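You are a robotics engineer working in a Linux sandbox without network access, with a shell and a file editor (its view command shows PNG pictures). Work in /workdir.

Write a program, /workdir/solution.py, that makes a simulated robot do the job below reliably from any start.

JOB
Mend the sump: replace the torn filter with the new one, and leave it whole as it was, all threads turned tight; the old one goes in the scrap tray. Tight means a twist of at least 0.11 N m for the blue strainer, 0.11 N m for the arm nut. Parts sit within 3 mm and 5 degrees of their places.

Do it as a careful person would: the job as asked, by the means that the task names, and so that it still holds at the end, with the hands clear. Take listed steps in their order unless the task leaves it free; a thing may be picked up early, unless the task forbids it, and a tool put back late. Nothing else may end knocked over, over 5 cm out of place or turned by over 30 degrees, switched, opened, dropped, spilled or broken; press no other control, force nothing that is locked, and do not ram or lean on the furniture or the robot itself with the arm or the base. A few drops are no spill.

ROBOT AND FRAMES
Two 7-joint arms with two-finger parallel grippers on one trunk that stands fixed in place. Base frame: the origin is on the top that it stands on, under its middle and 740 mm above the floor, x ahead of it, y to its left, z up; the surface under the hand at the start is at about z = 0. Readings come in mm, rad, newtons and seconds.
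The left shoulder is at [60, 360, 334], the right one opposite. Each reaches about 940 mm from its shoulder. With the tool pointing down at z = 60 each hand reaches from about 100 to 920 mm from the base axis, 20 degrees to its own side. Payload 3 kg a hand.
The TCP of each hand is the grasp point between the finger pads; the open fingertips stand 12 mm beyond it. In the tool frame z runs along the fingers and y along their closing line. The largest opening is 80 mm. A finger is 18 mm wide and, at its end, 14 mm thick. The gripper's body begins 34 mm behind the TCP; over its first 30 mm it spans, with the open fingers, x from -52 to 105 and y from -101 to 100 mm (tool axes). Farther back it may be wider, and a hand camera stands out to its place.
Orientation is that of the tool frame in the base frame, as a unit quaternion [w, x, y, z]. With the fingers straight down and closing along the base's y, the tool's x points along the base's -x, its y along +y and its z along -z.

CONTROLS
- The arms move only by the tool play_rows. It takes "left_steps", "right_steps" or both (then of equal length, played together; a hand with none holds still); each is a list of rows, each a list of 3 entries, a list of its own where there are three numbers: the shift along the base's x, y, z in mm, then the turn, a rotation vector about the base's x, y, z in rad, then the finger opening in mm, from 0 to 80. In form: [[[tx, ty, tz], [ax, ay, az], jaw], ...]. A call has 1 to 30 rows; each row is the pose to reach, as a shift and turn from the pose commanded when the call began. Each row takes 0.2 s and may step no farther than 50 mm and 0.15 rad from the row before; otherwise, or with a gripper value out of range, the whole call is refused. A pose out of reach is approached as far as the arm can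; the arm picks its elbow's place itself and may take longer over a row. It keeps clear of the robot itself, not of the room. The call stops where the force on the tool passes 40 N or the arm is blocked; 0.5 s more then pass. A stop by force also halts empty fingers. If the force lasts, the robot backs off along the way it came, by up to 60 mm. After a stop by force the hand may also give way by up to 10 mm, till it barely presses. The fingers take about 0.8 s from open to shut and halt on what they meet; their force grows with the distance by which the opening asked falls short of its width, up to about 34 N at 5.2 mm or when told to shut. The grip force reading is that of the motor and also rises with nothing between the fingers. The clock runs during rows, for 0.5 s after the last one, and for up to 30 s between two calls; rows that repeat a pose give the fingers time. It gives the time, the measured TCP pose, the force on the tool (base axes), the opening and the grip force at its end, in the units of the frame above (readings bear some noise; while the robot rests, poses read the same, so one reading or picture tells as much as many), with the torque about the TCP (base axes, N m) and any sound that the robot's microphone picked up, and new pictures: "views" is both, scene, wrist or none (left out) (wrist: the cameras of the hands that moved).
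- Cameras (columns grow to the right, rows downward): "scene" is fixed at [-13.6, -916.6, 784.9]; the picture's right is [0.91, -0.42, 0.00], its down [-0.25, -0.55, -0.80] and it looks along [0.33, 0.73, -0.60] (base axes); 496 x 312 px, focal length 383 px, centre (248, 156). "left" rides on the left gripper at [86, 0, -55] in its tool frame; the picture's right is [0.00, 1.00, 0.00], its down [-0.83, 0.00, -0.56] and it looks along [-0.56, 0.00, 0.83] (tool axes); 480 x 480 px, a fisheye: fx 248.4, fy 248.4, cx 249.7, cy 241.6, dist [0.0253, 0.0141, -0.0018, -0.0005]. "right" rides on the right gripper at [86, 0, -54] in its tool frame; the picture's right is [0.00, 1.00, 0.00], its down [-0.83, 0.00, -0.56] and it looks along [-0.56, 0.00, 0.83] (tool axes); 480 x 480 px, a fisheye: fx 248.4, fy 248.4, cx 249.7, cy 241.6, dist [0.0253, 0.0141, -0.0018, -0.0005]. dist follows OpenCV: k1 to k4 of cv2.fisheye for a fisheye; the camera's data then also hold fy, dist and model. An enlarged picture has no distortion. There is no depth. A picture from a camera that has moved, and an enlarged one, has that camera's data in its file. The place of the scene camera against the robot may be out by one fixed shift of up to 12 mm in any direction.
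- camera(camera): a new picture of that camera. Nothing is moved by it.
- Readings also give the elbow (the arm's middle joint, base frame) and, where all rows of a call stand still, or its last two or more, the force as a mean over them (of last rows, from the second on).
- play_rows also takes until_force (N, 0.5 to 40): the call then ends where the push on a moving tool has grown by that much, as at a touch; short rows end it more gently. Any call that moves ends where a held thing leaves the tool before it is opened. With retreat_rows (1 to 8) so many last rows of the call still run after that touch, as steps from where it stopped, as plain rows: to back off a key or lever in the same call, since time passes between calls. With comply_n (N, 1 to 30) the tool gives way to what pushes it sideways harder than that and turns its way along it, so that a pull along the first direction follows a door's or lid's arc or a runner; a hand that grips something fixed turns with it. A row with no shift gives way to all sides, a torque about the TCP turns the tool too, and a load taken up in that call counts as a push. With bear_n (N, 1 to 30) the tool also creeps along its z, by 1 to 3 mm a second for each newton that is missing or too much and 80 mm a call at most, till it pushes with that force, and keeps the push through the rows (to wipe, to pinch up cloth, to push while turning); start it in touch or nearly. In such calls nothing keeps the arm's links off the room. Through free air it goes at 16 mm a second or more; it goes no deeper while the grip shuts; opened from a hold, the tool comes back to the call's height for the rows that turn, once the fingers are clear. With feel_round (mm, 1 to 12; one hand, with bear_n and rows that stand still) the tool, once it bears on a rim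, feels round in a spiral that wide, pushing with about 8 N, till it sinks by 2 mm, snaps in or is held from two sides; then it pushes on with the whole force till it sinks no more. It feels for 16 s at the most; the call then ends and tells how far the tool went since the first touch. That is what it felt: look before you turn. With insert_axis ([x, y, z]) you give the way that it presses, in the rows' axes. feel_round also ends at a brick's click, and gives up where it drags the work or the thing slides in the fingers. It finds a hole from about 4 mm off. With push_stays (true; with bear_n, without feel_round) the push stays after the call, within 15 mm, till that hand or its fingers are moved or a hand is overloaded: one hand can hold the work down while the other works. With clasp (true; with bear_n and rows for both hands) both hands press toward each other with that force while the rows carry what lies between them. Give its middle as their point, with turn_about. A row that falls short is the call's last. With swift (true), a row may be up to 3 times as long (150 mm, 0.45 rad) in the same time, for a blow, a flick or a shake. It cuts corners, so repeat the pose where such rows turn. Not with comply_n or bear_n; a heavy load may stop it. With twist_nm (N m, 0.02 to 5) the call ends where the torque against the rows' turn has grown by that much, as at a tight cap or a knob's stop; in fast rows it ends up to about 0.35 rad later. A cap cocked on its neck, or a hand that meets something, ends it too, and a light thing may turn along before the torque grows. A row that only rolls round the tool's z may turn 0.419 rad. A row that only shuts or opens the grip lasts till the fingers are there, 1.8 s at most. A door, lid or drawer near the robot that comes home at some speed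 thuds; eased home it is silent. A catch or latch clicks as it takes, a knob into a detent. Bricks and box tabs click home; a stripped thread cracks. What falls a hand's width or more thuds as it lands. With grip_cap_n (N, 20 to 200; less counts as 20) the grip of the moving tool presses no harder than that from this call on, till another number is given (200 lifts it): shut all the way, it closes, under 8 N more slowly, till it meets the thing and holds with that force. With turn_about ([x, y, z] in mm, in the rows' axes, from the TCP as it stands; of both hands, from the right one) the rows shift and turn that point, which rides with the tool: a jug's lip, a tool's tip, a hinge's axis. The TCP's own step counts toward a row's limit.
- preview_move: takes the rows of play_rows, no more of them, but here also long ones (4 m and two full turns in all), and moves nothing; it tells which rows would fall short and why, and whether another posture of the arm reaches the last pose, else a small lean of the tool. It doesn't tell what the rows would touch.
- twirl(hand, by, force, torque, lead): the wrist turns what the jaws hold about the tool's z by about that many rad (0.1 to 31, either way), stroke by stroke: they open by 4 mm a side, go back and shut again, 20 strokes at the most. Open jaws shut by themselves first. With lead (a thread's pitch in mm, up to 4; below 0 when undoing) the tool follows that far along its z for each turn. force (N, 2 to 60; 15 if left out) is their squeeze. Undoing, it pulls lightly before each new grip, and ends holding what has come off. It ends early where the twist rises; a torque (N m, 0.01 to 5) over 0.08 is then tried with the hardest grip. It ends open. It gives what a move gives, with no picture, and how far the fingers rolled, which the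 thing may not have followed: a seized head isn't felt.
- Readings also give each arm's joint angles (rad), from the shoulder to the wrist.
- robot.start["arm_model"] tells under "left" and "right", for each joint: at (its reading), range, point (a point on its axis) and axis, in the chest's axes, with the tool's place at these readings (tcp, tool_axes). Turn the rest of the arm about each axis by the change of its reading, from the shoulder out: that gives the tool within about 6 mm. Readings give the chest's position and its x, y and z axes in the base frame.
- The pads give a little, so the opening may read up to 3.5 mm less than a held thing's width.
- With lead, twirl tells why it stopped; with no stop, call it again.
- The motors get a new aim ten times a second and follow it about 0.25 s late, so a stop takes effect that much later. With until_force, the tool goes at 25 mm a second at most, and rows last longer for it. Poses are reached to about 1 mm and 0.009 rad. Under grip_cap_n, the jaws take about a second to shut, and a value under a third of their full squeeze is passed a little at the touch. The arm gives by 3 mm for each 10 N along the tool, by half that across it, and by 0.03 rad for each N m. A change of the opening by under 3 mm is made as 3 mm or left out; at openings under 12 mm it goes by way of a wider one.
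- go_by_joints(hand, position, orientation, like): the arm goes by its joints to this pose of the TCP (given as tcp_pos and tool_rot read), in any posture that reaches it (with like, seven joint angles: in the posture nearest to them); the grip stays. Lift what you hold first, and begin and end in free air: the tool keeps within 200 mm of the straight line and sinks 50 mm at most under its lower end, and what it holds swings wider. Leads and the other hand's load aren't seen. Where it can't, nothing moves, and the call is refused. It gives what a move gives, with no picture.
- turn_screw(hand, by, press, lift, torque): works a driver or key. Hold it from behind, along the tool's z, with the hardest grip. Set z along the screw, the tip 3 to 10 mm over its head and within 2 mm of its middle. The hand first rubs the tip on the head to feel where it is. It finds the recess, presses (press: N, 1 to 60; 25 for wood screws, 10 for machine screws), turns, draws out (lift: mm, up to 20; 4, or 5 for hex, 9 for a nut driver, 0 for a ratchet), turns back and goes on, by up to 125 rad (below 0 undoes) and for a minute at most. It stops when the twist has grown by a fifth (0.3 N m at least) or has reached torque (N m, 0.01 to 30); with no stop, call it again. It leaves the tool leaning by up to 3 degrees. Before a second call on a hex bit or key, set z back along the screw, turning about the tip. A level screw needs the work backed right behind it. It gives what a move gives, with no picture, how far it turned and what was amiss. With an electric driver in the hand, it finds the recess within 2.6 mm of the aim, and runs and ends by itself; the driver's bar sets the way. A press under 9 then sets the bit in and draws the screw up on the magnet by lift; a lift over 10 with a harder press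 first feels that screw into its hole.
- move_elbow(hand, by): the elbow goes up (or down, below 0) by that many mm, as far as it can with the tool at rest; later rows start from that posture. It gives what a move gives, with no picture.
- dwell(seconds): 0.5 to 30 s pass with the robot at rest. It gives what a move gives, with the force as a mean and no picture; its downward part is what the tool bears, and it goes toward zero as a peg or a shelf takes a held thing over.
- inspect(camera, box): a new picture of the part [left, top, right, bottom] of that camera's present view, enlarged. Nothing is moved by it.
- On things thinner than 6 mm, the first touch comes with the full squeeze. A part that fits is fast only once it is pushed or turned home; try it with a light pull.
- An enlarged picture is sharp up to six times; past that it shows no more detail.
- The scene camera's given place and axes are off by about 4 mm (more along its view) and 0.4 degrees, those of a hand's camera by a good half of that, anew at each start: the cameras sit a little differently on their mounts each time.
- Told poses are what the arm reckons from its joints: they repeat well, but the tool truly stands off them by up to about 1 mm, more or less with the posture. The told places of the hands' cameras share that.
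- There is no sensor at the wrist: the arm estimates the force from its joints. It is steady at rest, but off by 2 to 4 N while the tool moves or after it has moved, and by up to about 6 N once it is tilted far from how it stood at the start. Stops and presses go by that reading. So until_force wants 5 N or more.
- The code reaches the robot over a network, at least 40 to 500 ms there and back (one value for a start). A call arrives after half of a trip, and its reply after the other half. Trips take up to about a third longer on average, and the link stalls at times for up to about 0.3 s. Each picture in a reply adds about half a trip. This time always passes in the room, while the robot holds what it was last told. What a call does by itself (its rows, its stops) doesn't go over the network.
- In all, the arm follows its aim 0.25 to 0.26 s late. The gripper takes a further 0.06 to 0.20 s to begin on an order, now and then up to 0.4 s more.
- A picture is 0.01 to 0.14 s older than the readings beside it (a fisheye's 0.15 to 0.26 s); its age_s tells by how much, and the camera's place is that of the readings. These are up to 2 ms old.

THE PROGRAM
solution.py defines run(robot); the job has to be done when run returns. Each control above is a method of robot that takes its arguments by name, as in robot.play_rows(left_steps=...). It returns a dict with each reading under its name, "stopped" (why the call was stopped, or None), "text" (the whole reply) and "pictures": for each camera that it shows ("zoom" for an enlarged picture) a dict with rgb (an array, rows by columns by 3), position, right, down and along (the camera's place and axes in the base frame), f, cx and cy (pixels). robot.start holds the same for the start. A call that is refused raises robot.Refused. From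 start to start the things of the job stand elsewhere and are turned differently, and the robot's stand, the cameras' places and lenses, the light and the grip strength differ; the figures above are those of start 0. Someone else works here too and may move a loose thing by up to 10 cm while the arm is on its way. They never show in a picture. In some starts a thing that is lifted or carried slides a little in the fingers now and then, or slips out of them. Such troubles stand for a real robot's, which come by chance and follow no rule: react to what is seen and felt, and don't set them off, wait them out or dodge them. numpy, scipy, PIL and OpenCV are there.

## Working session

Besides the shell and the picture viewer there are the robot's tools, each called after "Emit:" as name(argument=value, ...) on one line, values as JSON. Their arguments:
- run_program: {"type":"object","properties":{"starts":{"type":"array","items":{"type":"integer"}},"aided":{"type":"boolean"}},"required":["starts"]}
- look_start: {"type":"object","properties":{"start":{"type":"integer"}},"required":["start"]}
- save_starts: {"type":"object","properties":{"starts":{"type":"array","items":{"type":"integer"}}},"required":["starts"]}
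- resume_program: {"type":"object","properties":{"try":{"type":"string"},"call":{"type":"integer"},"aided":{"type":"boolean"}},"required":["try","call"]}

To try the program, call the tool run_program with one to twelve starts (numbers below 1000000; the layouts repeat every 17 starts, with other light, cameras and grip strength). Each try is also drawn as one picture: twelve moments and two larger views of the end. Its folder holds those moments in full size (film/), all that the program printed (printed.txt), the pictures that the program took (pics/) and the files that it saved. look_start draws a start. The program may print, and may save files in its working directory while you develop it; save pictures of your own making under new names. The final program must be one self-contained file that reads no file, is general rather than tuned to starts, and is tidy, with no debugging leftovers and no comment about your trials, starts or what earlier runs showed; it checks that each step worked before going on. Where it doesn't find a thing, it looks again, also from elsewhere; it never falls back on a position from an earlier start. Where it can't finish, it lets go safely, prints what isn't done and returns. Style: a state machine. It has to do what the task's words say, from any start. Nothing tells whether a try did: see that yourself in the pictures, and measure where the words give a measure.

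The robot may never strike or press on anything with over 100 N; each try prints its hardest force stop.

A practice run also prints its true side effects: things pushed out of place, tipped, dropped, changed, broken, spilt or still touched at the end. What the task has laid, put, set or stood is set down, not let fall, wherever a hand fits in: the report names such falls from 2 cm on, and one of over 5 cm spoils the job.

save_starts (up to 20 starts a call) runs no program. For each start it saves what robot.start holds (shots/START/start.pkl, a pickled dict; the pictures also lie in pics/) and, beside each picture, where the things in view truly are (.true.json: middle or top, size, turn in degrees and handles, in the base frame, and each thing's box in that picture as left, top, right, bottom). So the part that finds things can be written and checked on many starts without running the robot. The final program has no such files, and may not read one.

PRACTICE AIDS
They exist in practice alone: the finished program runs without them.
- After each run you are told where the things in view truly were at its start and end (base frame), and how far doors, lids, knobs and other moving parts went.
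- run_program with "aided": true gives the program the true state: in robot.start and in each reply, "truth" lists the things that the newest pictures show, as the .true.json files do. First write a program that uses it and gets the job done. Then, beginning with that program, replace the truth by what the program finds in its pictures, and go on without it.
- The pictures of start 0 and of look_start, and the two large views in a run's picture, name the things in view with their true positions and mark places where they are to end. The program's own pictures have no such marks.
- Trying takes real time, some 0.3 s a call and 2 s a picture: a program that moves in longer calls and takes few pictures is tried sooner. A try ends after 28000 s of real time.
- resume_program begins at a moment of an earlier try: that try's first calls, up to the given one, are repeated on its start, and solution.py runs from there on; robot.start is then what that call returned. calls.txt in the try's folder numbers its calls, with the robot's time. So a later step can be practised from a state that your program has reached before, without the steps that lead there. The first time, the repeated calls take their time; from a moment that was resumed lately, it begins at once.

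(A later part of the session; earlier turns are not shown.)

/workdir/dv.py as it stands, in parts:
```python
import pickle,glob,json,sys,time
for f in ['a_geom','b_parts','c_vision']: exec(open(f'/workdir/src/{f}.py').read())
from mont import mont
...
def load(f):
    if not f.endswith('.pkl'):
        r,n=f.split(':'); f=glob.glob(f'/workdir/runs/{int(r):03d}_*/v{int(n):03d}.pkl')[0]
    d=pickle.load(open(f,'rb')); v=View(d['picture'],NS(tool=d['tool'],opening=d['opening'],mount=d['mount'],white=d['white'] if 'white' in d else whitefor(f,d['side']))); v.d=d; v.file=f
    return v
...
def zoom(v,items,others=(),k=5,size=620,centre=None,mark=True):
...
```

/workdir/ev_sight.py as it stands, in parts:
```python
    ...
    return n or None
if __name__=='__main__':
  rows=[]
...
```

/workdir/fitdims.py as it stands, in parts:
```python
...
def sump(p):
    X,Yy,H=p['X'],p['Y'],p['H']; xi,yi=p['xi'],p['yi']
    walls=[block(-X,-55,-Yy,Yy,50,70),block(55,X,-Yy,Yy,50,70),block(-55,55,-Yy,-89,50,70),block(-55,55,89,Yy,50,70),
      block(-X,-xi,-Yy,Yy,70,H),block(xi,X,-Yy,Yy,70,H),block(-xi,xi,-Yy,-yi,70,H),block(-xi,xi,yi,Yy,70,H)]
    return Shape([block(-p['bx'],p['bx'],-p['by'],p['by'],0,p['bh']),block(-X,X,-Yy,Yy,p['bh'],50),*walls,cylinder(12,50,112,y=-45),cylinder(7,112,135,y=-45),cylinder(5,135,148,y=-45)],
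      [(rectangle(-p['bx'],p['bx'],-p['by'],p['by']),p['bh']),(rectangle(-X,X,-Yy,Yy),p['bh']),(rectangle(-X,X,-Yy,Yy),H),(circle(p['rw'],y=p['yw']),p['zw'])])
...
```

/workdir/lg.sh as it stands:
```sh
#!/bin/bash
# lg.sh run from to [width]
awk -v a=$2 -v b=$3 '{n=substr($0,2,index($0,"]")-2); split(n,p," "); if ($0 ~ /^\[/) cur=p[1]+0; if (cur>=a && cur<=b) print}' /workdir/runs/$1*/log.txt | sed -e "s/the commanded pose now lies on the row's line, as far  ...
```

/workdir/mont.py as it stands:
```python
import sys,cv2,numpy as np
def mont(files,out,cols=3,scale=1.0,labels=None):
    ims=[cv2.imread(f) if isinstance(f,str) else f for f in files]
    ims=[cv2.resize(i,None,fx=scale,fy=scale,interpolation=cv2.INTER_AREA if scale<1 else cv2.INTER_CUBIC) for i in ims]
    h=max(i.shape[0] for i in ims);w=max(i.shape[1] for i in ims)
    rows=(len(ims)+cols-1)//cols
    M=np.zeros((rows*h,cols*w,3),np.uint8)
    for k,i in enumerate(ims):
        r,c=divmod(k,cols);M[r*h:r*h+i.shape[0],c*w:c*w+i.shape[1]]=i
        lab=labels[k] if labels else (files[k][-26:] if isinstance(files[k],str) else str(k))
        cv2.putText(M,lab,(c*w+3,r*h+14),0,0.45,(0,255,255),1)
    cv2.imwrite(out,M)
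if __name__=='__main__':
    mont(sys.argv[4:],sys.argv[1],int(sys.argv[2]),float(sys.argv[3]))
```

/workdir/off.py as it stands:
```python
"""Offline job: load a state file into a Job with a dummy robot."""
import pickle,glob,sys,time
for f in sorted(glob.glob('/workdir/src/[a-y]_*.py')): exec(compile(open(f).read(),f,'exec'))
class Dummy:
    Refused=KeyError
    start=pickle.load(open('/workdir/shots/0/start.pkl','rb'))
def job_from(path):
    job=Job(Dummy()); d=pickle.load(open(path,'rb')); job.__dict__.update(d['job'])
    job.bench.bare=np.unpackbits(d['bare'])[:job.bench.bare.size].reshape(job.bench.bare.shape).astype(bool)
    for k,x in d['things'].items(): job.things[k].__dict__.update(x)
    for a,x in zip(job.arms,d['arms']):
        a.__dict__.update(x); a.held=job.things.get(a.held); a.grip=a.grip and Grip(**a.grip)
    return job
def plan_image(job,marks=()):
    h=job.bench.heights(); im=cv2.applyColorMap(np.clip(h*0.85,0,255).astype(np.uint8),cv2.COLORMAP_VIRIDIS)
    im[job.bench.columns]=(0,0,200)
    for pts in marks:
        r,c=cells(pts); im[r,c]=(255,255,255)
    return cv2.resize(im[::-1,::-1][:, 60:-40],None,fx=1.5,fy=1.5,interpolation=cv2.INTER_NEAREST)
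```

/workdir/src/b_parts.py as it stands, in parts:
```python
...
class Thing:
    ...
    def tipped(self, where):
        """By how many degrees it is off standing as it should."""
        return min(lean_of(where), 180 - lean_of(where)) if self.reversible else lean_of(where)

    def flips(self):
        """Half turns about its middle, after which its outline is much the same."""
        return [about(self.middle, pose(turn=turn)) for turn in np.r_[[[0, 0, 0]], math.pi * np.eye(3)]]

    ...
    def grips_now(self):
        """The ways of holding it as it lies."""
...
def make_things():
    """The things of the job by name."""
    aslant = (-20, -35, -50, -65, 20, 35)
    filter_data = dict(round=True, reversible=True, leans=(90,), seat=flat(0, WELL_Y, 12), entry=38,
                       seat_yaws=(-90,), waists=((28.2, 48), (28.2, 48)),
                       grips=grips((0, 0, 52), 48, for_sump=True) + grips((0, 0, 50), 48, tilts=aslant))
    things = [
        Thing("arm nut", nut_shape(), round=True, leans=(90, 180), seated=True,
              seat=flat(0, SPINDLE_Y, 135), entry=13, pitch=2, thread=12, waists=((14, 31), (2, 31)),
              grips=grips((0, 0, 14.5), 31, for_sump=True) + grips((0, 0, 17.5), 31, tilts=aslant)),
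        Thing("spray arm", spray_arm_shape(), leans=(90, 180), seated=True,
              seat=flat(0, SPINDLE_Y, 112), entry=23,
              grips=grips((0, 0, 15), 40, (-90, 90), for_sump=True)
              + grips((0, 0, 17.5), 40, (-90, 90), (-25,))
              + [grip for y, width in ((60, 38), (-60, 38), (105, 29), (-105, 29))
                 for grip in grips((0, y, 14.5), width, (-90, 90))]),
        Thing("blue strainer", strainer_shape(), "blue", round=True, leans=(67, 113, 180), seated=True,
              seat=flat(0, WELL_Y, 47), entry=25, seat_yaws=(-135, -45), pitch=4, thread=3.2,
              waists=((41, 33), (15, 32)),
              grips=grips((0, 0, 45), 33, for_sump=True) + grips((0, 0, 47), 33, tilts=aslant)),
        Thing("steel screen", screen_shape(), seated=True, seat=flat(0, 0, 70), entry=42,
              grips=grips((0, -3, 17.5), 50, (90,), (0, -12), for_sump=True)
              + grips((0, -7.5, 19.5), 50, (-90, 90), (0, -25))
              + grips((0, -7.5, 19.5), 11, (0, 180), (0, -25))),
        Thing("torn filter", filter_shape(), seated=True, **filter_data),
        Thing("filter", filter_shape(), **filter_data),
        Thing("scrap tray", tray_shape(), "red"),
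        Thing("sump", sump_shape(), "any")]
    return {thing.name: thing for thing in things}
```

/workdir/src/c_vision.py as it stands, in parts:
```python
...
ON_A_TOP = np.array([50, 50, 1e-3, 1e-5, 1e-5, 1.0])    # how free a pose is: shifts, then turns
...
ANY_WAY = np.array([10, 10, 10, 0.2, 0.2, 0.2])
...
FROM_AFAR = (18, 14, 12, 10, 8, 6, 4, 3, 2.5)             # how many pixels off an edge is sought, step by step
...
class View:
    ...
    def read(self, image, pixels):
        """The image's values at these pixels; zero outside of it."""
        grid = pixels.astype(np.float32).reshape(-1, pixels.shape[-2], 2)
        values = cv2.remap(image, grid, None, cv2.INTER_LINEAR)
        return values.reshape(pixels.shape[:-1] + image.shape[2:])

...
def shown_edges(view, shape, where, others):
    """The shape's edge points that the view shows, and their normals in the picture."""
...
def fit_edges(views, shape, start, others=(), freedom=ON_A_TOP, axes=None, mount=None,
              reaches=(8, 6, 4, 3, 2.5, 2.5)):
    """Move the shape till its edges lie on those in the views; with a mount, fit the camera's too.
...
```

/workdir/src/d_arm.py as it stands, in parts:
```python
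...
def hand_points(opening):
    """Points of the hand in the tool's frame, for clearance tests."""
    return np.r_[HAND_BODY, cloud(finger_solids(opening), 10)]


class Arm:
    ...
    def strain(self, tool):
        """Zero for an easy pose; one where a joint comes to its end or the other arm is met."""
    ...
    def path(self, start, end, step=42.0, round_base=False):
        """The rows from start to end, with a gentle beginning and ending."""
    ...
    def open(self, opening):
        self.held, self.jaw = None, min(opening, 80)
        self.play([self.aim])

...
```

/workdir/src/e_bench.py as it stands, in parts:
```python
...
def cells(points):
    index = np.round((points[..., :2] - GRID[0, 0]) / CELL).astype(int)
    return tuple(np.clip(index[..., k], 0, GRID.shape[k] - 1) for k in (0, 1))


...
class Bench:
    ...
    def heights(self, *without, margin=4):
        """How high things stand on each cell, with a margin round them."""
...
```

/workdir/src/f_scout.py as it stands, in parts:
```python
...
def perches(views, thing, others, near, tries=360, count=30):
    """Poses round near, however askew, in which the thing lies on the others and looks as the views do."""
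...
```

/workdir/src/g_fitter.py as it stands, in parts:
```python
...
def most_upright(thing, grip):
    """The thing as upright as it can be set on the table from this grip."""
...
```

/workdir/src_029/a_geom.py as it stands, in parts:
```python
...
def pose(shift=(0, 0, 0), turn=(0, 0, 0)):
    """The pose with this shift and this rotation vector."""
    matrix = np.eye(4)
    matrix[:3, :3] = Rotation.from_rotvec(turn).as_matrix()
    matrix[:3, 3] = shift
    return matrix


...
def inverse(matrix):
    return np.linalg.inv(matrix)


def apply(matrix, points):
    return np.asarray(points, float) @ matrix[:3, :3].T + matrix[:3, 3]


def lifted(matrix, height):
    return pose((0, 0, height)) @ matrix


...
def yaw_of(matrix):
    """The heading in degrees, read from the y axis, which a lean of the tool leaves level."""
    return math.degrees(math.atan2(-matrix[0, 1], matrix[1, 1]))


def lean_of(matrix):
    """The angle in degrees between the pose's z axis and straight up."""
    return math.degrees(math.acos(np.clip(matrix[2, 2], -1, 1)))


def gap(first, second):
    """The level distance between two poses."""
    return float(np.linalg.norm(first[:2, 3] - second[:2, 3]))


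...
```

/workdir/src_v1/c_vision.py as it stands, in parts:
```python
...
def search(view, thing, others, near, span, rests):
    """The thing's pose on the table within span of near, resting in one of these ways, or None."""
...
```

```bash
cd /workdir && cat > drops.sh <<'E'
#!/bin/bash
for d in /workdir/runs/$1_*; do awk -v r=${d##*start} '/INJECTED DROP/{if(want)print ""; sub(/.*DROP /,""); sub(/ y.*/,")"); printf "%s DROP %s", r, $0; want=1; next} want&&/ examine /{s=$0; n=substr($0,1,4); sub(/.*examine \[[a-z ]*:/,"",s); sub(/, \([^)]*\)\] -> /," ",s); print " => " n s; want=0} END{if(want)print ""}' $d/log.txt; done | sed 's/\.0,/,/g; s/\.0\]/]/g'
E
./drops.sh 030 | cut -c1-190; grep -n "STATE\|PRINT" runs/030_start3/log.txt | sed -n '/CHECK/,$p' | head -12 | cut -c1-120; grep "is_in_seat" runs/030_start3/log.txt | tail -22 | head -8 | cut -c1-170
```

```text
0 DROP arm nut (361.5 -46.4 166.5) => [144(362.1 -48.5 72.6 y169.8 l1.1) True 20.8s TRUE [361, -48, 84] y-3.0 t0 [73, 94]
0 DROP spray arm (302.4 -44.3 162.6) => [169None False 33.0s TRUE [95, -18, 11] y-86.0 t180 [0, 22]
1 DROP steel screen (377.3 -110.2 162.7) => [223(371.9 -100.9 92.4 y-3.5 l161.7) True 26.5s TRUE [370, -100, 99] y-93.0 t19 [53, 145]
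10 DROP blue strainer (369.8 -3.4 107.4) => [202(369.6 -38.0 102.9 y-113.8 l129.3) True 21.4s TRUE [371, -57, 88] y-164.0 t129 [48, 129]
10 DROP steel screen (352.2 16.4 162.8) => [227(328.1 61.8 44.0 y-177.5 l149.8) True 25.5s TRUE [328, 67, 54] y-88.0 t28 [0, 108]
11 DROP blue strainer (255.8 -60.2 101.0) => [203(256.2 -60.8 76.3 y-9.8 l0.5) True 24.2s TRUE [256, -60, 102] y137.0 t0 [77, 127]
2 DROP arm nut (267.0 -125.1 163.7) => [138(266.8 -125.0 0.0 y-19.5 l0.0) True 0.6s TRUE [267, -125, 11] y-59.0 t0 [0, 21]
2 DROP blue strainer (250.0 -53.5 89.8) => [201(227.0 -98.2 12.8 y-90.5 l67.0) True 1.0s TRUE [228, -121, 23] y-157.0 t67 [-20, 65]
2 DROP torn filter (269.0 -393.4 116.1) => [267(295.5 -577.1 24.1 y-81.2 l90.0) True 0.6s TRUE [301, -605, 24] y-170.0 t90 [-6, 54]
2 DROP filter (362.1 -55.7 91.3) => [366(368.8 -42.7 41.3 y-92.1 l47.6) True 23.1s 
3 DROP blue strainer (375.0 -17.6 109.2) => [188(374.9 141.4 12.8 y-90.3 l67.0) True 1.0s TRUE [375, 118, 23] y-178.0 t67 [-12, 57]
3 DROP torn filter (507.4 -309.6 227.9) => [253(628.9 -393.2 24.1 y-35.2 l90.0) True 1.2s TRUE [652, -409, 24] y55.0 t90 [-8, 57]
3 DROP filter (371.8 -84.3 213.5) => [435(371.7 74.9 24.1 y-124.0 l90.0) True 0.7s TRUE [357, 52, 24] y146.0 t90 [-8, 56]
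3 DROP blue strainer (381.1 16.4 91.4) => [605(302.6 41.5 0.0 y-12.2 l0.0) True 0.9s TRUE [302, 40, 25] y-93.0 t180 [0, 50]
4 DROP blue strainer (340.1 75.2 106.9) => [200(250.5 213.7 12.8 y44.2 l67.0) True 1.0s TRUE [269, 231, 23] y149.0 t67 [-19, 64]
5 DROP filter (343.2 -44.4 126.5) => [336(343.1 -44.3 49.7 y-92.1 l0.1) True 24.8s TRUE [343, -45, 79] y176.0 t0 [50, 107]
5 DROP filter (347.4 -45.4 126.6) => [367(348.5 -45.3 49.5 y76.7 l0.7) True 24.5s TRUE [347, -46, 79] y176.0 t0 [50, 107]
5 DROP blue strainer (337.5 62.7 91.7) => [447(464.0 162.8 12.8 y89.2 l67.0) True 1.1s TRUE [465, 185, 23] y178.0 t67 [-11, 56]
6 DROP blue strainer (260.6 -51.4 104.5) => [351(280.6 -50.4 85.4 y105.3 l67.7) True 20.9s TRUE [274, -28, 96] y-173.0 t67 [55, 136]
6 DROP blue strainer (337.7 89.3 251.1) => [399(338.6 447.1 34.4 y93.6 l113.0) True 1.9s TRUE [339, 468, 25] y-162.0 t113 [-17, 67]
6 DROP arm nut (385.4 -130.2 162.8) => [568(455.0 -135.8 20.6 y-4.8 l180.0) True 1.0s TRUE [455, -137, 11] y-152.0 t180 [0, 21]
7 DROP steel screen (382.0 -226.6 163.0) => [215(371.5 -202.3 90.5 y-3.4 l161.0) True 25.2s TRUE [371, -200, 99] y-93.0 t19 [53, 145]
8 DROP spray arm (365.0 -126.9 162.7) => [165(366.2 -127.6 97.4 y179.0 l178.8) True 34.8s TRUE [367, -128, 88] y-91.0 t0 [77, 99]
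9 DROP steel screen (365.6 -158.7 163.5) => [219(378.7 -243.7 19.0 y-76.2 l10.4) True 26.1s TRUE [376, -244, 29] y-166.0 t10 [0, 59]
9 DROP torn filter (512.3 -361.7 102.4) => [466(392.6 -466.4 24.1 y144.2 l90.0) True 0.8s TRUE [369, -450, 23] y-127.0 t90 [-6, 53]
9 DROP torn filter (499.6 -330.8 107.5) => [659(502.8 -253.3 2.9 y-81.0 l1.2) True 22.0s TRUE [502, -253, 33] y3.0 t180 [4, 61]
1230:[954 1710.2] STATE CHECK 
1252:[971 1743.8] STATE TAKE_OFF arm nut
1364:[1077 1922.9] STATE PUT_IN spray arm
1395:[1100 1958.0] STATE PUT_IN arm nut
1491:[1186 2137.1] STATE CHECK 
1513:[1203 2170.7] STATE TAKE_OFF arm nut
1623:[1307 2344.9] STATE PUT_IN spray arm
1645:[1324 2373.5] STATE PUT_IN arm nut
1746:[1415 2562.3] STATE CHECK 
1768:[1432 2596.2] STATE TAKE_OFF arm nut
1878:[1536 2776.6] STATE PUT_IN spray arm
1900:[1553 2805.4] STATE PUT_IN arm nut
[1186 2137.1]   is_in_seat [., arm nut:(369.4 -194.7 135.0 y0.2 l0.0)] -> True 0.0s TRUE [370.0, -195.0, 146.0] y102.0 t0 [135.0, 156.0]
[1200 2160.8]   is_in_seat [., steel screen:(369.3 -149.7 70.0 y0.2 l0.0)] -> True 0.0s TRUE [371.0, -151.0, 81.0] y-90.0 t0 [70.0, 91.0]
[1200 2160.8]   is_in_seat [., blue strainer:(369.2 -109.7 47.0 y0.2 l0.0)] -> True 0.0s TRUE [370.0, -110.0, 72.0] y88.0 t0 [47.0, 97.0]
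[1200 2160.8]   is_in_seat [., spray arm:(369.4 -194.7 112.0 y0.2 l0.0)] -> False 0.0s TRUE [370.0, -196.0, 123.0] y-90.0 t0 [112.0, 134.0]
[1200 2160.8]   is_in_seat [., spray arm:(369.4 -194.7 112.0 y0.2 l0.0)] -> False 0.0s TRUE [370.0, -196.0, 123.0] y-90.0 t0 [112.0, 134.0]
[1200 2160.8]   is_in_seat [., arm nut:(369.4 -194.7 135.0 y0.2 l0.0)] -> True 0.0s TRUE [370.0, -195.0, 146.0] y102.0 t0 [135.0, 156.0]
[1324 2373.5]   is_in_seat [., spray arm:(369.4 -194.7 112.0 y0.2 l0.0)] -> True 0.0s TRUE [370.0, -196.0, 123.0] y-90.0 t0 [112.0, 134.0]
[1415 2562.3]   is_in_seat [., arm nut:(369.4 -194.7 135.0 y0.2 l0.0)] -> True 0.0s TRUE [370.0, -195.0, 146.0] y-171.0 t0 [135.0, 156.0]
```

```bash
cd /workdir && ./lg.sh 030_start9 250 262 200 | sed 's/ J \[[^]]*\]//' | tail -14;  ./lg.sh 030_start9 640 668 210 | sed 's/ J \[[^]]*\]//' | grep -v " play "
```

```text
[254 466.5] seen_in_hand [(354.9 159.4 -0.5 y30.4 l0.3),0.91]
[255 468.9] play r 7 {uf: 20} (354.5 158.7 64.0 y30.4 l0.2) F [-0.7,0.9,0.0] Tz -0.26 o 47.6 
[255 468.9] fetch [torn filter:None,(479.6 -295.3 4.0 y87.4 l0.0)] -> right 1.9s
[257 475.4] play r 27 (479.4 -295.3 165.7 y53.5 l0.3) F [-0.67,1.18,0.66] Tz -0.06 o 47.6 
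[258 475.4] photo sight<scrap<work torn filter believed (479.4 -295.5 113.7 y53.5 l0.3) TRUE [479.0,-296.0,142.0] y-2.0 t0 [114.0,171.0]
[258 475.4] locate [.,scrap tray:(482.7 -290.4 0.0 y86.1 l0.0),[ 479.6 -295.3 0. ],160,[[.,(479.4 -295.5 113.7 y53.5 l0.3)]]] -> True 0.2s TRUE [480.0,-290.0,14.0] y-94.0 t0 [0.0,28.0]
[258 475.4] sight [right,scrap tray:(482.7 -290.4 0.0 y86.1 l0.0)] -> None 0.3s TRUE [480.0,-290.0,14.0] y-94.0 t0 [0.0,28.0]
[260 477.2] play r 3 (482.6 -290.4 125.3 y54.4 l0.2) F [-0.59,0.49,-0.35] Tz -0.06 o 47.6 
[261 477.2] photo check_grip<set_down<scrap torn filter believed (482.7 -290.6 73.3 y54.4 l0.2) TRUE [482.0,-291.0,102.0] y-1.0 t0 [73.0,130.0]
[261 477.2] seen_in_hand [(482.7 -290.2 72.6 y54.4 l0.2),0.91]
[261 477.2] PRINT Trouble: the place for the torn filter is no longer free.
[261 477.2] STATE RECOVER 
[262 480.2] play r 10 {uf: 20} (482.4 -290.5 150.2 y54.4 l0.2) F [-0.9,0.9,0.0] Tz -0.26 o 47.6 
[262 480.2] spot [torn filter:None,(0.0 0.0 0.0 y-0.0 l0.0),[<right None inf>],[ 482.7 -290.4 150. ],[[350. 170. 0.]]] -> (590.0 -550.0 0.0 y-0.0 l0.0) 0.1s
[643 1027.0] photo grasp<fetch<scrap torn filter believed (590.0 -550.2 -0.2 y25.2 l0.1) TRUE [589.0,-550.0,29.0] y10.0 t0 [0.0,57.0]
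[643 1027.0] seen_in_hand [(590.5 -549.8 -0.4 y25.2 l0.0),0.92]
[644 1029.4] fetch [torn filter:None,(482.7 -290.3 4.0 y85.9 l0.0)] -> right 2.0s
[647 1034.1] follow r 2 (499.6 -330.6 159.5 y48.1 l0.3) F [-0.88,0.95,0.78] Tz -0.14 o 73.3 
[647 1034.1] INJECTED DROP torn filter (499.6 -330.8 107.5 y48.1 l0.3)
[649 1038.4] after_slip r 0 {'seconds': 2} (499.6 -330.6 159.4 y48.1 l0.3) F [-0.88,0.96,0.84] Tz -0.14 o 0.0 
[649 1038.4] PRINT Trouble: the torn filter slipped in the right hand.
[649 1038.4] STATE RECOVER 
[650 1041.4] STATE FIND torn filter
[653 1043.2] photo examine<find<work
[653 1043.2] locate [.,torn filter:(503.9 -250.6 4.0 y-41.8 l0.0),[ 499.6 -330.8 107.4],250,[]] -> True 0.7s TRUE [502.0,-253.0,33.0] y3.0 t180 [4.0,61.0]
[656 1048.0] photo examine<find<work
[659 1054.3] photo examine<find<work
[659 1054.3] examine [torn filter:(502.8 -253.3 2.9 y-81.0 l1.2),(499.6 -330.8 107.4 y48.1 l0.3)] -> True 22.0s TRUE [502.0,-253.0,33.0] y3.0 t180 [4.0,61.0]
[659 1054.3] STATE SCRAP torn filter
[659 1054.3] plan [torn filter:(502.8 -253.3 2.9 y-81.0 l1.2),(482.7 -290.3 4.0 y85.9 l0.0),False] -> [<right (501.7 -253.6 54.8 y13.5 l1.2) 0.02>,None] 0.1s
[662 1080.1] photo sight<approach<fetch
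[662 1080.1] sight [right,torn filter:(502.2 -253.1 3.7 y-81.0 l1.0)] -> None 0.1s TRUE [502.0,-253.0,33.0] y3.0 t180 [4.0,61.0]
[665 1082.2] photo sight<approach<fetch
[665 1082.2] sight [right,torn filter:(501.6 -252.8 4.1 y-81.0 l0.7)] -> None 0.1s TRUE [502.0,-253.0,33.0] y3.0 t180 [4.0,61.0]
```

```bash
cd /workdir && cat > t7.py <<'E'
from dv import *
things=make_things(); ims=[]
for f in ('v1197','v1200','v1324'):
    v=load(f'runs/030_start3/{f}.pkl'); d=v.d; th=things['spray arm']
    others=[(things[k].shape,p) for k,p in d['poses'].items() if p is not None and k!=th.name]
    w,sh,_=fit_edges([v],th.shape,d['poses'][th.name],others,reaches=(5,4,3,2.5)); print(f,sh,w[:3,3].round(1),yaw_of(w),d['truth'][th.name],d['mount'][:3,3].round(1))
    ims.append(zoom(v,[(th.shape,w)],others,k=1.3,size=500))
cv2.imwrite('/tmp/m.png',np.hstack(ims))
E
python3 t7.py
```

```text
v1197 0.4528 [ 369.9 -195.6  112. ] 0.06985205323838077 {'name': 'spray arm', 'centre': [370.0, -196.0, 123.0], 'size': [300.0, 40.0, 22.0], 'yaw': -90.0, 'tilt': 0, 'foot_top_z': [112.0, 134.0]} [ 0.2 -2.9 -1.9]
v1200 0.6239870340356564 [ 372.5 -196.1  112. ] -0.07812490304335289 {'name': 'spray arm', 'centre': [370.0, -196.0, 123.0], 'size': [300.0, 40.0, 22.0], 'yaw': -90.0, 'tilt': 0, 'foot_top_z': [112.0, 134.0]} [ 0.2 -2.9 -1.9]
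v1324 0.7306967984934086 [ 369.5 -194.6  112. ] 0.02457286936924283 {'name': 'spray arm', 'centre': [370.0, -196.0, 123.0], 'size': [300.0, 40.0, 22.0], 'yaw': -90.0, 'tilt': 0, 'foot_top_z': [112.0, 134.0]} [ 1.  -0.4  3.5]
```

View /tmp/m.png

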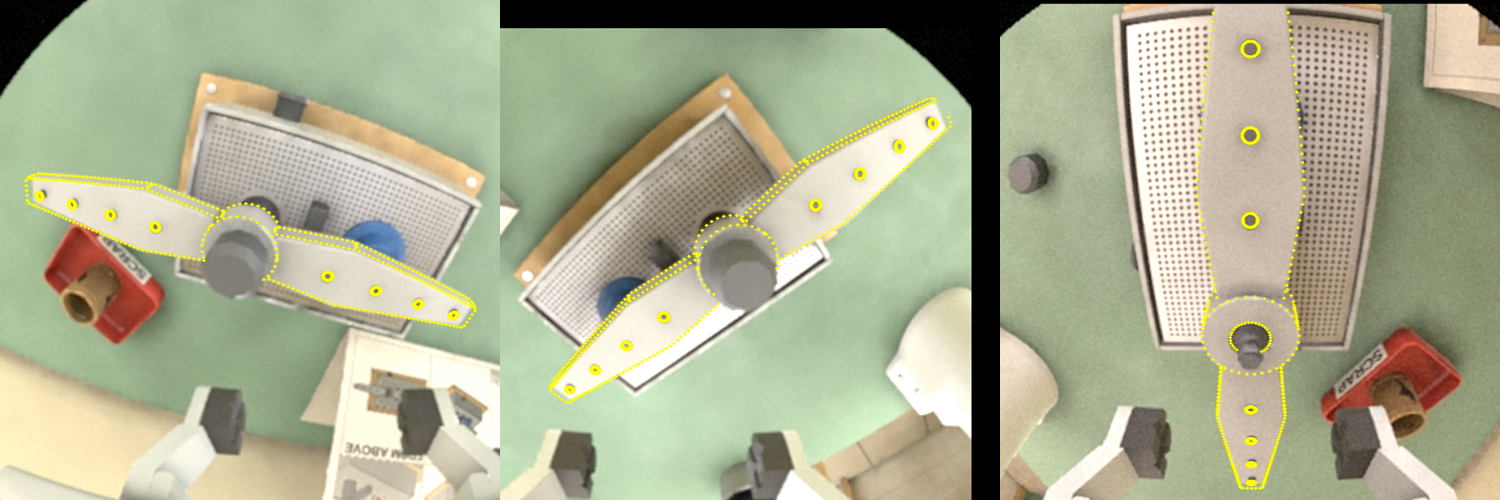

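```bash
cd /workdir && cat > ev_seat.py <<'E'
from dv import *
import collections
things=make_things(); R=collections.defaultdict(list)
for f in sorted(glob.glob('runs/02[79]_*/v*.pkl')+glob.glob('runs/030_*/v*.pkl')):
    d=pickle.load(open(f,'rb'))
    if d['who'] not in ('put_in','check','measure_sump') or d['poses']['sump'] is None or d['sump'] is None: continue
    if gap(d['tool'],d['poses']['sump'])>200 or (d['who']=='check' and d['callers'][0]!='check'): continue
    v=load(f); S=d['poses']['sump']
    for n in ('filter','steel screen','blue strainer','spray arm','arm nut'):
        th=things[n]; present=n in d['seated']
        if d['who']=='put_in' and present and d['state']!='PUT_IN '+n: continue
        if n=='filter' and 'steel screen' in d['seated']: continue
        others=[(things[k].shape,p) for k,p in d['poses'].items() if p is not None and k!=n]
        start=S@th.seat; out=[]
        for fr,re in ((ON_A_TOP,(5,4,3,2.5)),(np.array([5,5,3,.01,.01,.03]),(6,5,4,3,2.5))):
            w,sh,_=fit_edges([v],th.shape,start,others,fr,reaches=re); out+=[sh,gap(w,start),w[2,3]-start[2,3]]
        R[n,present,d['who']].append(out)
for k,a in sorted(R.items()):
    a=np.array(a); q=(0,5,50) if k[1] else (50,95,100)
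    print(k,len(a),'old',np.percentile(a[:,0],q).round(2),'gap %.1f'%a[:,1].max(),'| new',np.percentile(a[:,3],q).round(2),'gap',np.percentile(a[:,4],(95,100)).round(1),'dz',np.percentile(a[:,5],(0,100)).round(1))
E
python3 ev_seat.py
```

```text
('arm nut', False, 'put_in') 87 old [0.25 0.61 0.76] gap 7.1 | new [0.28 0.63 0.69] gap [3.4 4.1] dz [-2.2  4.9]
('arm nut', True, 'check') 44 old [0.62 0.66 0.76] gap 2.2 | new [0.63 0.7  0.85] gap [2.7 2.9] dz [0.1 3.7]
('arm nut', True, 'put_in') 23 old [0.74 0.74 0.82] gap 1.6 | new [0.72 0.75 0.85] gap [2.2 2.4] dz [0.3 3.3]
('blue strainer', False, 'put_in') 44 old [0.36 0.5  0.56] gap 4.3 | new [0.36 0.61 0.67] gap [7.8 9.4] dz [-2.8  6.9]
('blue strainer', True, 'check') 44 old [0.53 0.57 0.74] gap 2.2 | new [0.53 0.61 0.76] gap [2.1 2.2] dz [-1.2  0.9]
('blue strainer', True, 'put_in') 20 old [0.62 0.63 0.72] gap 1.3 | new [0.62 0.64 0.71] gap [1.2 1.3] dz [-1.   0.6]
('filter', True, 'put_in') 22 old [0.88 0.9  0.95] gap 1.6 | new [0.89 0.89 0.94] gap [1.3 1.6] dz [-0.7  0.6]
('spray arm', False, 'put_in') 64 old [0.32 0.61 0.65] gap 3.0 | new [0.36 0.62 0.69] gap [2.8 3.9] dz [-2.5  2.7]
('spray arm', True, 'check') 44 old [0.45 0.47 0.6 ] gap 3.4 | new [0.55 0.56 0.63] gap [3.1 3.9] dz [-1.6  1.1]
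('spray arm', True, 'put_in') 23 old [0.73 0.73 0.76] gap 2.4 | new [0.8  0.81 0.84] gap [2.4 2.6] dz [-0.6  0.3]
('steel screen', False, 'put_in') 22 old [0.42 0.54 0.54] gap 3.1 | new [0.54 0.63 0.65] gap [2.2 2.4] dz [-1.8  5.2]
('steel screen', True, 'check') 44 old [0.63 0.71 0.88] gap 2.1 | new [0.79 0.82 0.89] gap [2.3 2.9] dz [-0.8  5.6]
('steel screen', True, 'put_in') 22 old [0.74 0.86 0.91] gap 2.2 | new [0.82 0.86 0.92] gap [1.7 2.2] dz [-0.2  2.2]
```

```bash
cd /workdir && sed -i 's/waists=((28.2, 48), (28.2, 48))/waists=((44, 48), (12, 48))/' src/b_parts.py && cat > t5.py <<'E'
from off import *
ims=[]
for f,n in [a.split(':') for a in sys.argv[1:]]:
    j=job_from(f'runs/{f}.pkl'); th=j.things[n]
    print(f, apply(th.pose,th.middle).round(), th.pose[:3,2].round(2), 'sump', j.sump.pose[:3,3].round())
    j.bench.corner=th.pose[:3,3]; j.bench.slope=1.6; h=j.bench.heights(th); out=[]
    for g in th.grips_now():
        tool=th.pose@inverse(g.pose); pts=apply(tool,hand_points(g.opening)); d=pts[:,2]-h[cells(pts)]; k=np.argmin(d)
        out.append((d[k],'  yaw %4.0f lean %3.0f askew %d'%(yaw_of(tool),180-lean_of(tool),g.askew), 'strain',[float(round(max(a.strain(tool),a.strain(lifted(tool,100))),2)) for a in j.arms], 'head %.0f'%d[k],'at',hand_points(g.opening)[k].round(),pts[k].round(), 'tipped %.0f'%th.tipped(most_upright(th,g))))
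    for o in sorted(out,key=lambda o:-o[0])[:5]: print(*o[1:])
    ims.append(plan_image(j,[apply(th.pose,th.cloud)])[::2,::2])
cv2.imwrite('/tmp/m.png',np.vstack(ims))
E
python3 t5.py "030_start2/state366:filter" "030_start4/state243:torn filter" "030_start5/state447:blue strainer" "029_start54/state254:torn filter" "029_start56/state359:blue strainer" "030_start3/state608:blue strainer"
```

```text
Traceback (most recent call last):
  File "/workdir/t5.py", line 5, in <module>
    print(f, apply(th.pose,th.middle).round(), th.pose[:3,2].round(2), 'sump', j.sump.pose[:3,3].round())
             ~~~~~^^^^^^^^^^^^^^^^^^^
  File "/workdir/src/a_geom.py", line 47, in apply
    return np.asarray(points, float) @ matrix[:3, :3].T + matrix[:3, 3]
                                       ~~~~~~^^^^^^^^
TypeError: 'NoneType' object is not subscriptable
```

```bash
cd /workdir && sed -i 's/th=j.things\[n\]$/th=j.things[n]; th.pose=th.last if th.pose is None else th.pose/' t5.py && python3 t5.py "030_start2/state366:filter" "030_start4/state243:torn filter" "030_start5/state447:blue strainer" "029_start54/state254:torn filter" "029_start56/state359:blue strainer" "030_start3/state608:blue strainer"; grep -n "STATE\|PRINT\|sight\| plan" runs/030_start3/log.txt | awk -F'[][ ]+' '$2>=601 && $2<=780' | cut -c1-200 | head -30
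```

```text
030_start2/state366 [369. -64.  60.] [-0.01 -0.74  0.67] sump [ 370. -100.    0.]
  yaw -136 lean   0 askew 1 strain [0.74, 0.02] head 0 at [ 10. -60.  -4.] [334. -13.  70.] tipped 32
  yaw   44 lean   0 askew 1 strain [0.02, 0.88] head 0 at [-10.  60.  -4.] [334. -13.  70.] tipped 32
  yaw -136 lean  12 askew 1 strain [0.77, 0.04] head -2 at [10. 60. -4.] [419. -98.  68.] tipped 34
  yaw   44 lean  12 askew 1 strain [0.05, 0.9] head -2 at [-10.  60.  -4.] [335. -12.  68.] tipped 32
  yaw   44 lean  24 askew 1 strain [0.07, 0.92] head -5 at [-10. -60.  -4.] [420. -97.  65.] tipped 32
030_start4/state243 [322. -11.  60.] [ 0.74 -0.    0.67] sump [318. -50.   0.]
  yaw  135 lean  24 askew 1 strain [0.07, 0.62] head -13 at [-10. -55.   4.] [354.  35.  57.] tipped 32
  yaw -135 lean  12 askew 1 strain [0.61, 0.04] head -16 at [  3. -55.  13.] [286.  32.  54.] tipped 32
  yaw   45 lean  12 askew 1 strain [0.05, 0.92] head -16 at [-3. 55. 13.] [286.  32.  54.] tipped 35
  yaw   45 lean   0 askew 1 strain [0.03, 0.9] head -17 at [-10.  55.  13.] [290.  36.  53.] tipped 32
  yaw -135 lean   0 askew 1 strain [0.59, 0.02] head -17 at [ 10. -55.  13.] [290.  36.  53.] tipped 32
030_start5/state447 [464. 186.  22.] [0.01 0.92 0.39] sump [320. -50.   0.]
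  yaw   44 lean  26 askew 1 strain [0.08, 0.41] head -5 at [ -28. -101.  -34.] [540. 118.  71.] tipped 63
  yaw -136 lean  24 askew 1 strain [0.62, 0.08] head -10 at [ 28. 101. -34.] [541. 120.  70.] tipped 48
  yaw  -46 lean  26 askew 1 strain [0.95, 0.06] head -16 at [-28. 101. -34.] [542. 250.  71.] tipped 41
  yaw  134 lean  24 askew 1 strain [0.07, 1.17] head -16 at [  28. -101.  -34.] [543. 249.  70.] tipped 41
  yaw   44 lean  12 askew 1 strain [0.05, 0.38] head -21 at [ -28. -101.  -34.] [548. 126.  67.] tipped 53
029_start54/state254 [454.  20.  24.] [-0.68  0.73 -0.  ] sump [ 369. -150.    0.]
  yaw  133 lean  24 askew 0 strain [0.07, 0.9] head 14 at [-10. -49.  13.] [475.  70.  14.] tipped 31
  yaw  -47 lean  26 askew 0 strain [0.84, 0.07] head 13 at [10. 34. 13.] [463.  59.  13.] tipped 9
  yaw  133 lean  36 askew 0 strain [0.09, 0.92] head 13 at [-10. -49.  13.] [476.  68.  13.] tipped 19
  yaw  133 lean  44 askew 0 strain [0.11, 0.94] head 12 at [-10.  34.  13.] [417.  11.  12.] tipped 11
  yaw  133 lean  50 askew 0 strain [0.12, 0.95] head 11 at [-52. -18. -36.] [412.  92.  11.] tipped 5
029_start56/state359 [425. 397.  22.] [0.24 0.89 0.39] sump [320. -51.   0.]
  yaw  120 lean   0 askew 1 strain [1.72, 1.15] head 15 at [-10.  40.  13.] [386. 386.  15.] tipped 47
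  yaw   30 lean   0 askew 1 strain [1.76, 0.03] head 15 at [-10.  40.  13.] [414. 436.  15.] tipped 47
  yaw  -60 lean   0 askew 1 strain [1.8, 0.01] head 15 at [-10.  40.  13.] [465. 408.  15.] tipped 41
  yaw -150 lean   0 askew 1 strain [1.77, 0.32] head 15 at [-10.  47.  13.] [440. 351.  15.] tipped 41
  yaw  120 lean  12 askew 1 strain [1.46, 1.17] head 14 at [ 10. -55.  13.] [477. 417.  14.] tipped 53
030_start3/state608 [301.  41.  25.] [-0.  0. -1.] sump [ 369. -150.    0.]
  yaw  151 lean   0 askew 0 strain [0.02, 0.32] head 27 at [-10.  26.  13.] [280.  23.  27.] tipped 125
  yaw  -29 lean   0 askew 0 strain [0.69, 0.03] head 27 at [-10.  26.  13.] [322.  58.  27.] tipped 125
  yaw  151 lean  12 askew 0 strain [0.05, 0.34] head 25 at [-10. -41.  13.] [313.  81.  25.] tipped 133
  yaw  -29 lean  12 askew 0 strain [0.72, 0.06] head 25 at [10. 26. 13.] [306.  67.  25.] tipped 113
  yaw  -29 lean  20 askew 0 strain [0.73, 0.22] head 24 at [10. 26. 13.] [307.  67.  24.] tipped 105
764:[601 1073.9] PRINT Trouble: the blue strainer slipped in the left hand.
765:[601 1073.9] STATE RECOVER 
767:[602 1077.0] STATE FIND blue strainer
772:[605 1081.0] STATE PUT_IN blue strainer
773:[605 1081.0]   plan [blue strainer:(302.6 41.5 0.0 y-12.2 l0.0), (369.2 -109.7 47.0 y0.2 l0.0), True] -> [<left (302.6 41.5 45.0 y-97.7 l0.0) 0.00>, None] 0.1s
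775:[608 1085.1]   photo sight<approach<fetch
777:[608 1085.1]   sight [left, blue strainer:(301.2 40.9 49.3 y-35.7 l180.0)] -> None 1.0s TRUE [302.0, 40.0, 25.0] y-93.0 t180 [0.0, 50.0]
778:[608 1085.1] PRINT Trouble: no hand can get at the blue strainer or its place.
779:[608 1085.1] STATE RECOVER 
782:[610 1090.8] STATE FIND blue strainer
787:[613 1092.9] STATE PUT_IN blue strainer
788:[613 1092.9]   plan [blue strainer:(301.3 42.9 0.0 y11.0 l0.0), (369.2 -109.7 47.0 y0.2 l0.0), True] -> [<left (301.3 42.9 45.0 y-97.7 l0.0) 0.00>, None] 0.0s
790:[616 1096.3]   photo sight<approach<fetch
792:[616 1096.3]   sight [left, blue strainer:(301.3 40.5 49.3 y-49.2 l180.0)] -> None 0.9s TRUE [302.0, 40.0, 25.0] y-93.0 t180 [0.0, 50.0]
793:[616 1096.3] PRINT Trouble: no hand can get at the blue strainer or its place.
794:[616 1096.3] STATE RECOVER 
797:[618 1101.9] STATE FIND blue strainer
802:[621 1104.7] STATE STAND_UP blue strainer
803:[621 1104.7]   plan [blue strainer:(301.2 40.5 49.3 y-20.3 l180.0), None, False] -> [<left (302.3 42.9 39.7 y-112.9 l26.0) 2.34>, None] 0.3s
805:[624 1108.4]   photo sight<approach<fetch
807:[624 1108.4]   sight [left, blue strainer:(301.2 40.1 49.3 y-59.3 l180.0)] -> None 1.0s TRUE [302.0, 40.0, 25.0] y-93.0 t180 [0.0, 50.0]
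809:[627 1111.6]   photo sight<approach<fetch
811:[627 1111.6]   sight [left, blue strainer:(301.4 40.3 49.3 y-64.3 l180.0)] -> None 1.0s TRUE [302.0, 40.0, 25.0] y-93.0 t180 [0.0, 50.0]
829:[643 1139.7]   photo sight<set_down<put_aside
831:[643 1139.7]   sight [left, blue strainer:(176.8 153.9 34.4 y96.1 l113.0)] -> None 0.9s TRUE [175.0, 176.0, 24.0] y-62.0 t112 [-12.0, 60.0]
833:[643 1139.7] STATE STAND_UP blue strainer
834:[643 1139.7]   plan [blue strainer:(176.8 153.9 34.4 y96.1 l113.0), None, False] -> [<right (175.4 166.4 34.4 y96.1 l12.0) 2.18>, None] 0.1s
839:[650 1156.4]   photo sight<approach<fetch
841:[650 1156.4]   sight [right, blue strainer:(178.2 154.2 34.4 y97.5 l113.0)] -> None 1.0s TRUE [175.0, 176.0, 24.0] y-62.0 t112 [-12.0, 60.0]
843:[653 1159.7]   photo sight<approach<fetch
```

```bash
cd /workdir && cat > ev_askew.py <<'E'
from dv import *
import re,os
for f in ['d_arm','e_bench','f_scout']: exec(open(f'/workdir/src/{f}.py').read())
things=make_things()
def cases(pat):
    for log in sorted(glob.glob(f'runs/{pat}/log.txt')):
        r=os.path.dirname(log); ph=[]; seen=set()
        for l in open(log):
            if ' photo examine' in l: ph.append(int(l[1:l.index(' ',3)].strip()) if l[1]==' ' else int(l[1:].split()[0]))
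            m=re.search(r' examine \[([a-z ]*):.*, \(([-\d.]+) ([-\d.]+) .*\)\] -> (\w+) ([\d.]+)s',l)
            if m:
                if float(m[5])>8 and ph:
                    key=(m[1],l.split('TRUE')[-1][:22])
                    if key not in seen: yield r,m[1],ph[-3:],np.array([float(m[2]),float(m[3]),0])
                    seen.add(key)
                ph=[]
def one(c):
    r,name,ns,near=c; cf=f'tmp/ask_{r[5:]}_{ns[0]}.pkl'
    if os.path.exists(cf): return
    views=[load(f'{r}/v{n:03d}.pkl') for n in ns]; d=views[-1].d; th=things[name]
    others=[(things[k].shape,p) for k,p in d['poses'].items() if p is not None and k!=name]
    ps=perches(views,th,others,near)
    pickle.dump((c,ps),open(cf,'wb'))
if __name__=='__main__':
    from multiprocessing import Pool
    cv2.setNumThreads(1)
    with Pool(2) as p: p.map(one,list(cases(sys.argv[1])),1)
E
OMP_NUM_THREADS=1 timeout 570 python3 ev_askew.py '030_*'; ls tmp/ask_* | wc -l
cat > ev_ask2.py <<'E'
from ev_askew import *
def sharp(view):
    across, down = (cv2.Sobel(view.log, -1, *order, scale=1 / 8) for order in ((1, 0), (0, 1)))
    xx, yy, xy = (across ** 2).mean(-1), (down ** 2).mean(-1), (across * down).mean(-1)
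    w=view.usable / (xx + yy + 0.015 ** 2)
    return cv2.GaussianBlur(np.dstack([w * (xx - yy), w * 2 * xy]), (0, 0), 0.8)
def two(cf):
    of=cf.replace('ask_','fit_')
    if os.path.exists(of): return
    (r,name,ns,near),ps=pickle.load(open(cf,'rb'))
    views=[load(f'{r}/v{n:03d}.pkl') for n in ns]; d=views[-1].d; th=things[name]
    others=[(things[k].shape,p) for k,p in d['poses'].items() if p is not None and k!=name]
    t=[v.d['truth'][name] for v in views if name in v.d['truth']]; t=t[-1] if t else None
    F=[sharp(v) for v in views]
    def fit(s):
        w,sh,_=fit_edges(views,th.shape,s,others,ANY_WAY,reaches=FROM_AFAR[3:]); o=[]
        for v,f in zip(views,F):
            p,px,n=shown_edges(v,th.shape,w,others)
            if len(p): o.append((v.read(f,px)*np.c_[n[:,0]**2-n[:,1]**2,2*n[:,0]*n[:,1]]).sum(1))
        o=np.concatenate(o) if o else np.zeros(1)
        return dict(w=w,share=sh,n=len(o),ori=o.mean(),err=t and np.linalg.norm(apply(w,th.middle)-t['centre']),terr=t and min(abs(lean_of(w)-t['tilt']),abs(180-lean_of(w)-t['tilt']) if th.reversible else 999))
    fits=[fit(p) for p in ps+[d['poses']['sump']@lifted(th.seat,th.thread)]]
    fits+=[fit(f['w']@fl) for f in sorted(fits,key=lambda f:-f['ori']-f['share'])[:4] for fl in th.flips()]
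    pickle.dump((r,name,ns,t,fits),open(of,'wb'))
if __name__=='__main__':
    from multiprocessing import Pool
    cv2.setNumThreads(1)
    with Pool(2) as p: p.map(two,sorted(glob.glob('tmp/ask_*')),1)
    for of in sorted(glob.glob('tmp/fit_*')):
        r,name,ns,t,fits=pickle.load(open(of,'rb'))
        ok=[f for f in fits if t and f['err']<6 and f['terr']<12]; bad=[f for f in fits if not t or f['err']>10 or f['terr']>25]
        s=lambda L,k: ' '.join('%.2f/%.2f/%d e%.0f,%.0f'%(f['share'],f['ori'],f['n'],f['err'] or -1,f['terr'] or -1) for f in sorted(L,key=lambda f:-f[k])[:1])
        print(r[5:],ns[0],name[:9],t and t['tilt'],'| OK',s(ok,'ori'),'| BAD',s(bad,'ori'),' ',s(bad,'share'))
E
```

```text
20
```

```bash
cd /workdir && OMP_NUM_THREADS=1 timeout 570 python3 ev_ask2.py
```

```text
030_start0 138 arm nut 0 | OK 0.80/0.54/283 e2,1 | BAD 0.00/0.52/193 e80,89   0.48/0.36/262 e8,170
030_start0 163 spray arm 180 | OK  | BAD 0.44/0.51/1531 e388,112   0.50/0.42/1236 e410,38
030_start10 196 blue stra 129 | OK 0.78/0.65/356 e1,0 | BAD 0.70/0.56/359 e7,80   0.70/0.56/359 e7,80
030_start10 221 steel scr 28 | OK 0.82/0.90/1060 e1,0 | BAD 1.00/0.95/247 e21,122   1.00/0.95/247 e21,122
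030_start11 197 blue stra 0 | OK 0.89/0.75/349 e1,1 | BAD 0.67/0.64/340 e5,180   0.67/0.64/340 e5,180
030_start1 217 steel scr 19 | OK 0.81/0.89/975 e1,1 | BAD 0.99/0.95/268 e17,143   0.99/0.94/268 e17,143
030_start2 360 filter None | OK  | BAD 0.88/0.73/464 e-1,-1   0.89/0.73/464 e-1,-1
030_start2 369 filter None | OK  | BAD 0.85/0.71/468 e-1,-1   0.87/0.71/472 e-1,-1
030_start2 378 filter None | OK  | BAD 0.85/0.70/470 e-1,-1   0.85/0.69/470 e-1,-1
030_start2 387 filter None | OK  | BAD 0.88/0.72/470 e-1,-1   0.89/0.71/469 e-1,-1
030_start2 396 filter None | OK  | BAD 0.87/0.71/470 e-1,-1   0.87/0.71/471 e-1,-1
030_start2 405 filter None | OK  | BAD 0.86/0.70/470 e-1,-1   0.86/0.70/471 e-1,-1
030_start4 237 torn filt 133 | OK 0.80/0.77/465 e2,1 | BAD 0.43/0.50/371 e13,23   0.50/0.47/309 e19,35
030_start5 330 filter 0 | OK 0.75/0.83/439 e1,0 | BAD 0.58/0.42/216 e69,3   0.58/0.42/216 e69,3
030_start5 361 filter 0 | OK 0.81/0.81/447 e2,1 | BAD 0.44/0.15/171 e65,22   0.44/0.15/171 e65,22
030_start6 345 blue stra 67 | OK 0.76/0.61/402 e1,1 | BAD 0.53/0.40/406 e3,47   0.57/0.27/378 e14,32
030_start7 209 steel scr 19 | OK 0.83/0.87/963 e1,1 | BAD 0.97/0.93/196 e19,142   0.97/0.93/196 e19,142
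030_start8 159 spray arm 0 | OK 0.71/0.62/1966 e2,0 | BAD 0.73/0.72/1108 e2,179   0.73/0.72/1108 e2,179
030_start9 213 steel scr 10 | OK 0.95/0.90/1061 e1,0 | BAD 0.00/0.65/166 e1,160   0.64/0.55/989 e209,9
030_start9 653 torn filt 180 | OK 0.85/0.82/422 e2,1 | BAD 0.00/0.16/115 e304,0   0.00/0.16/115 e304,0
```

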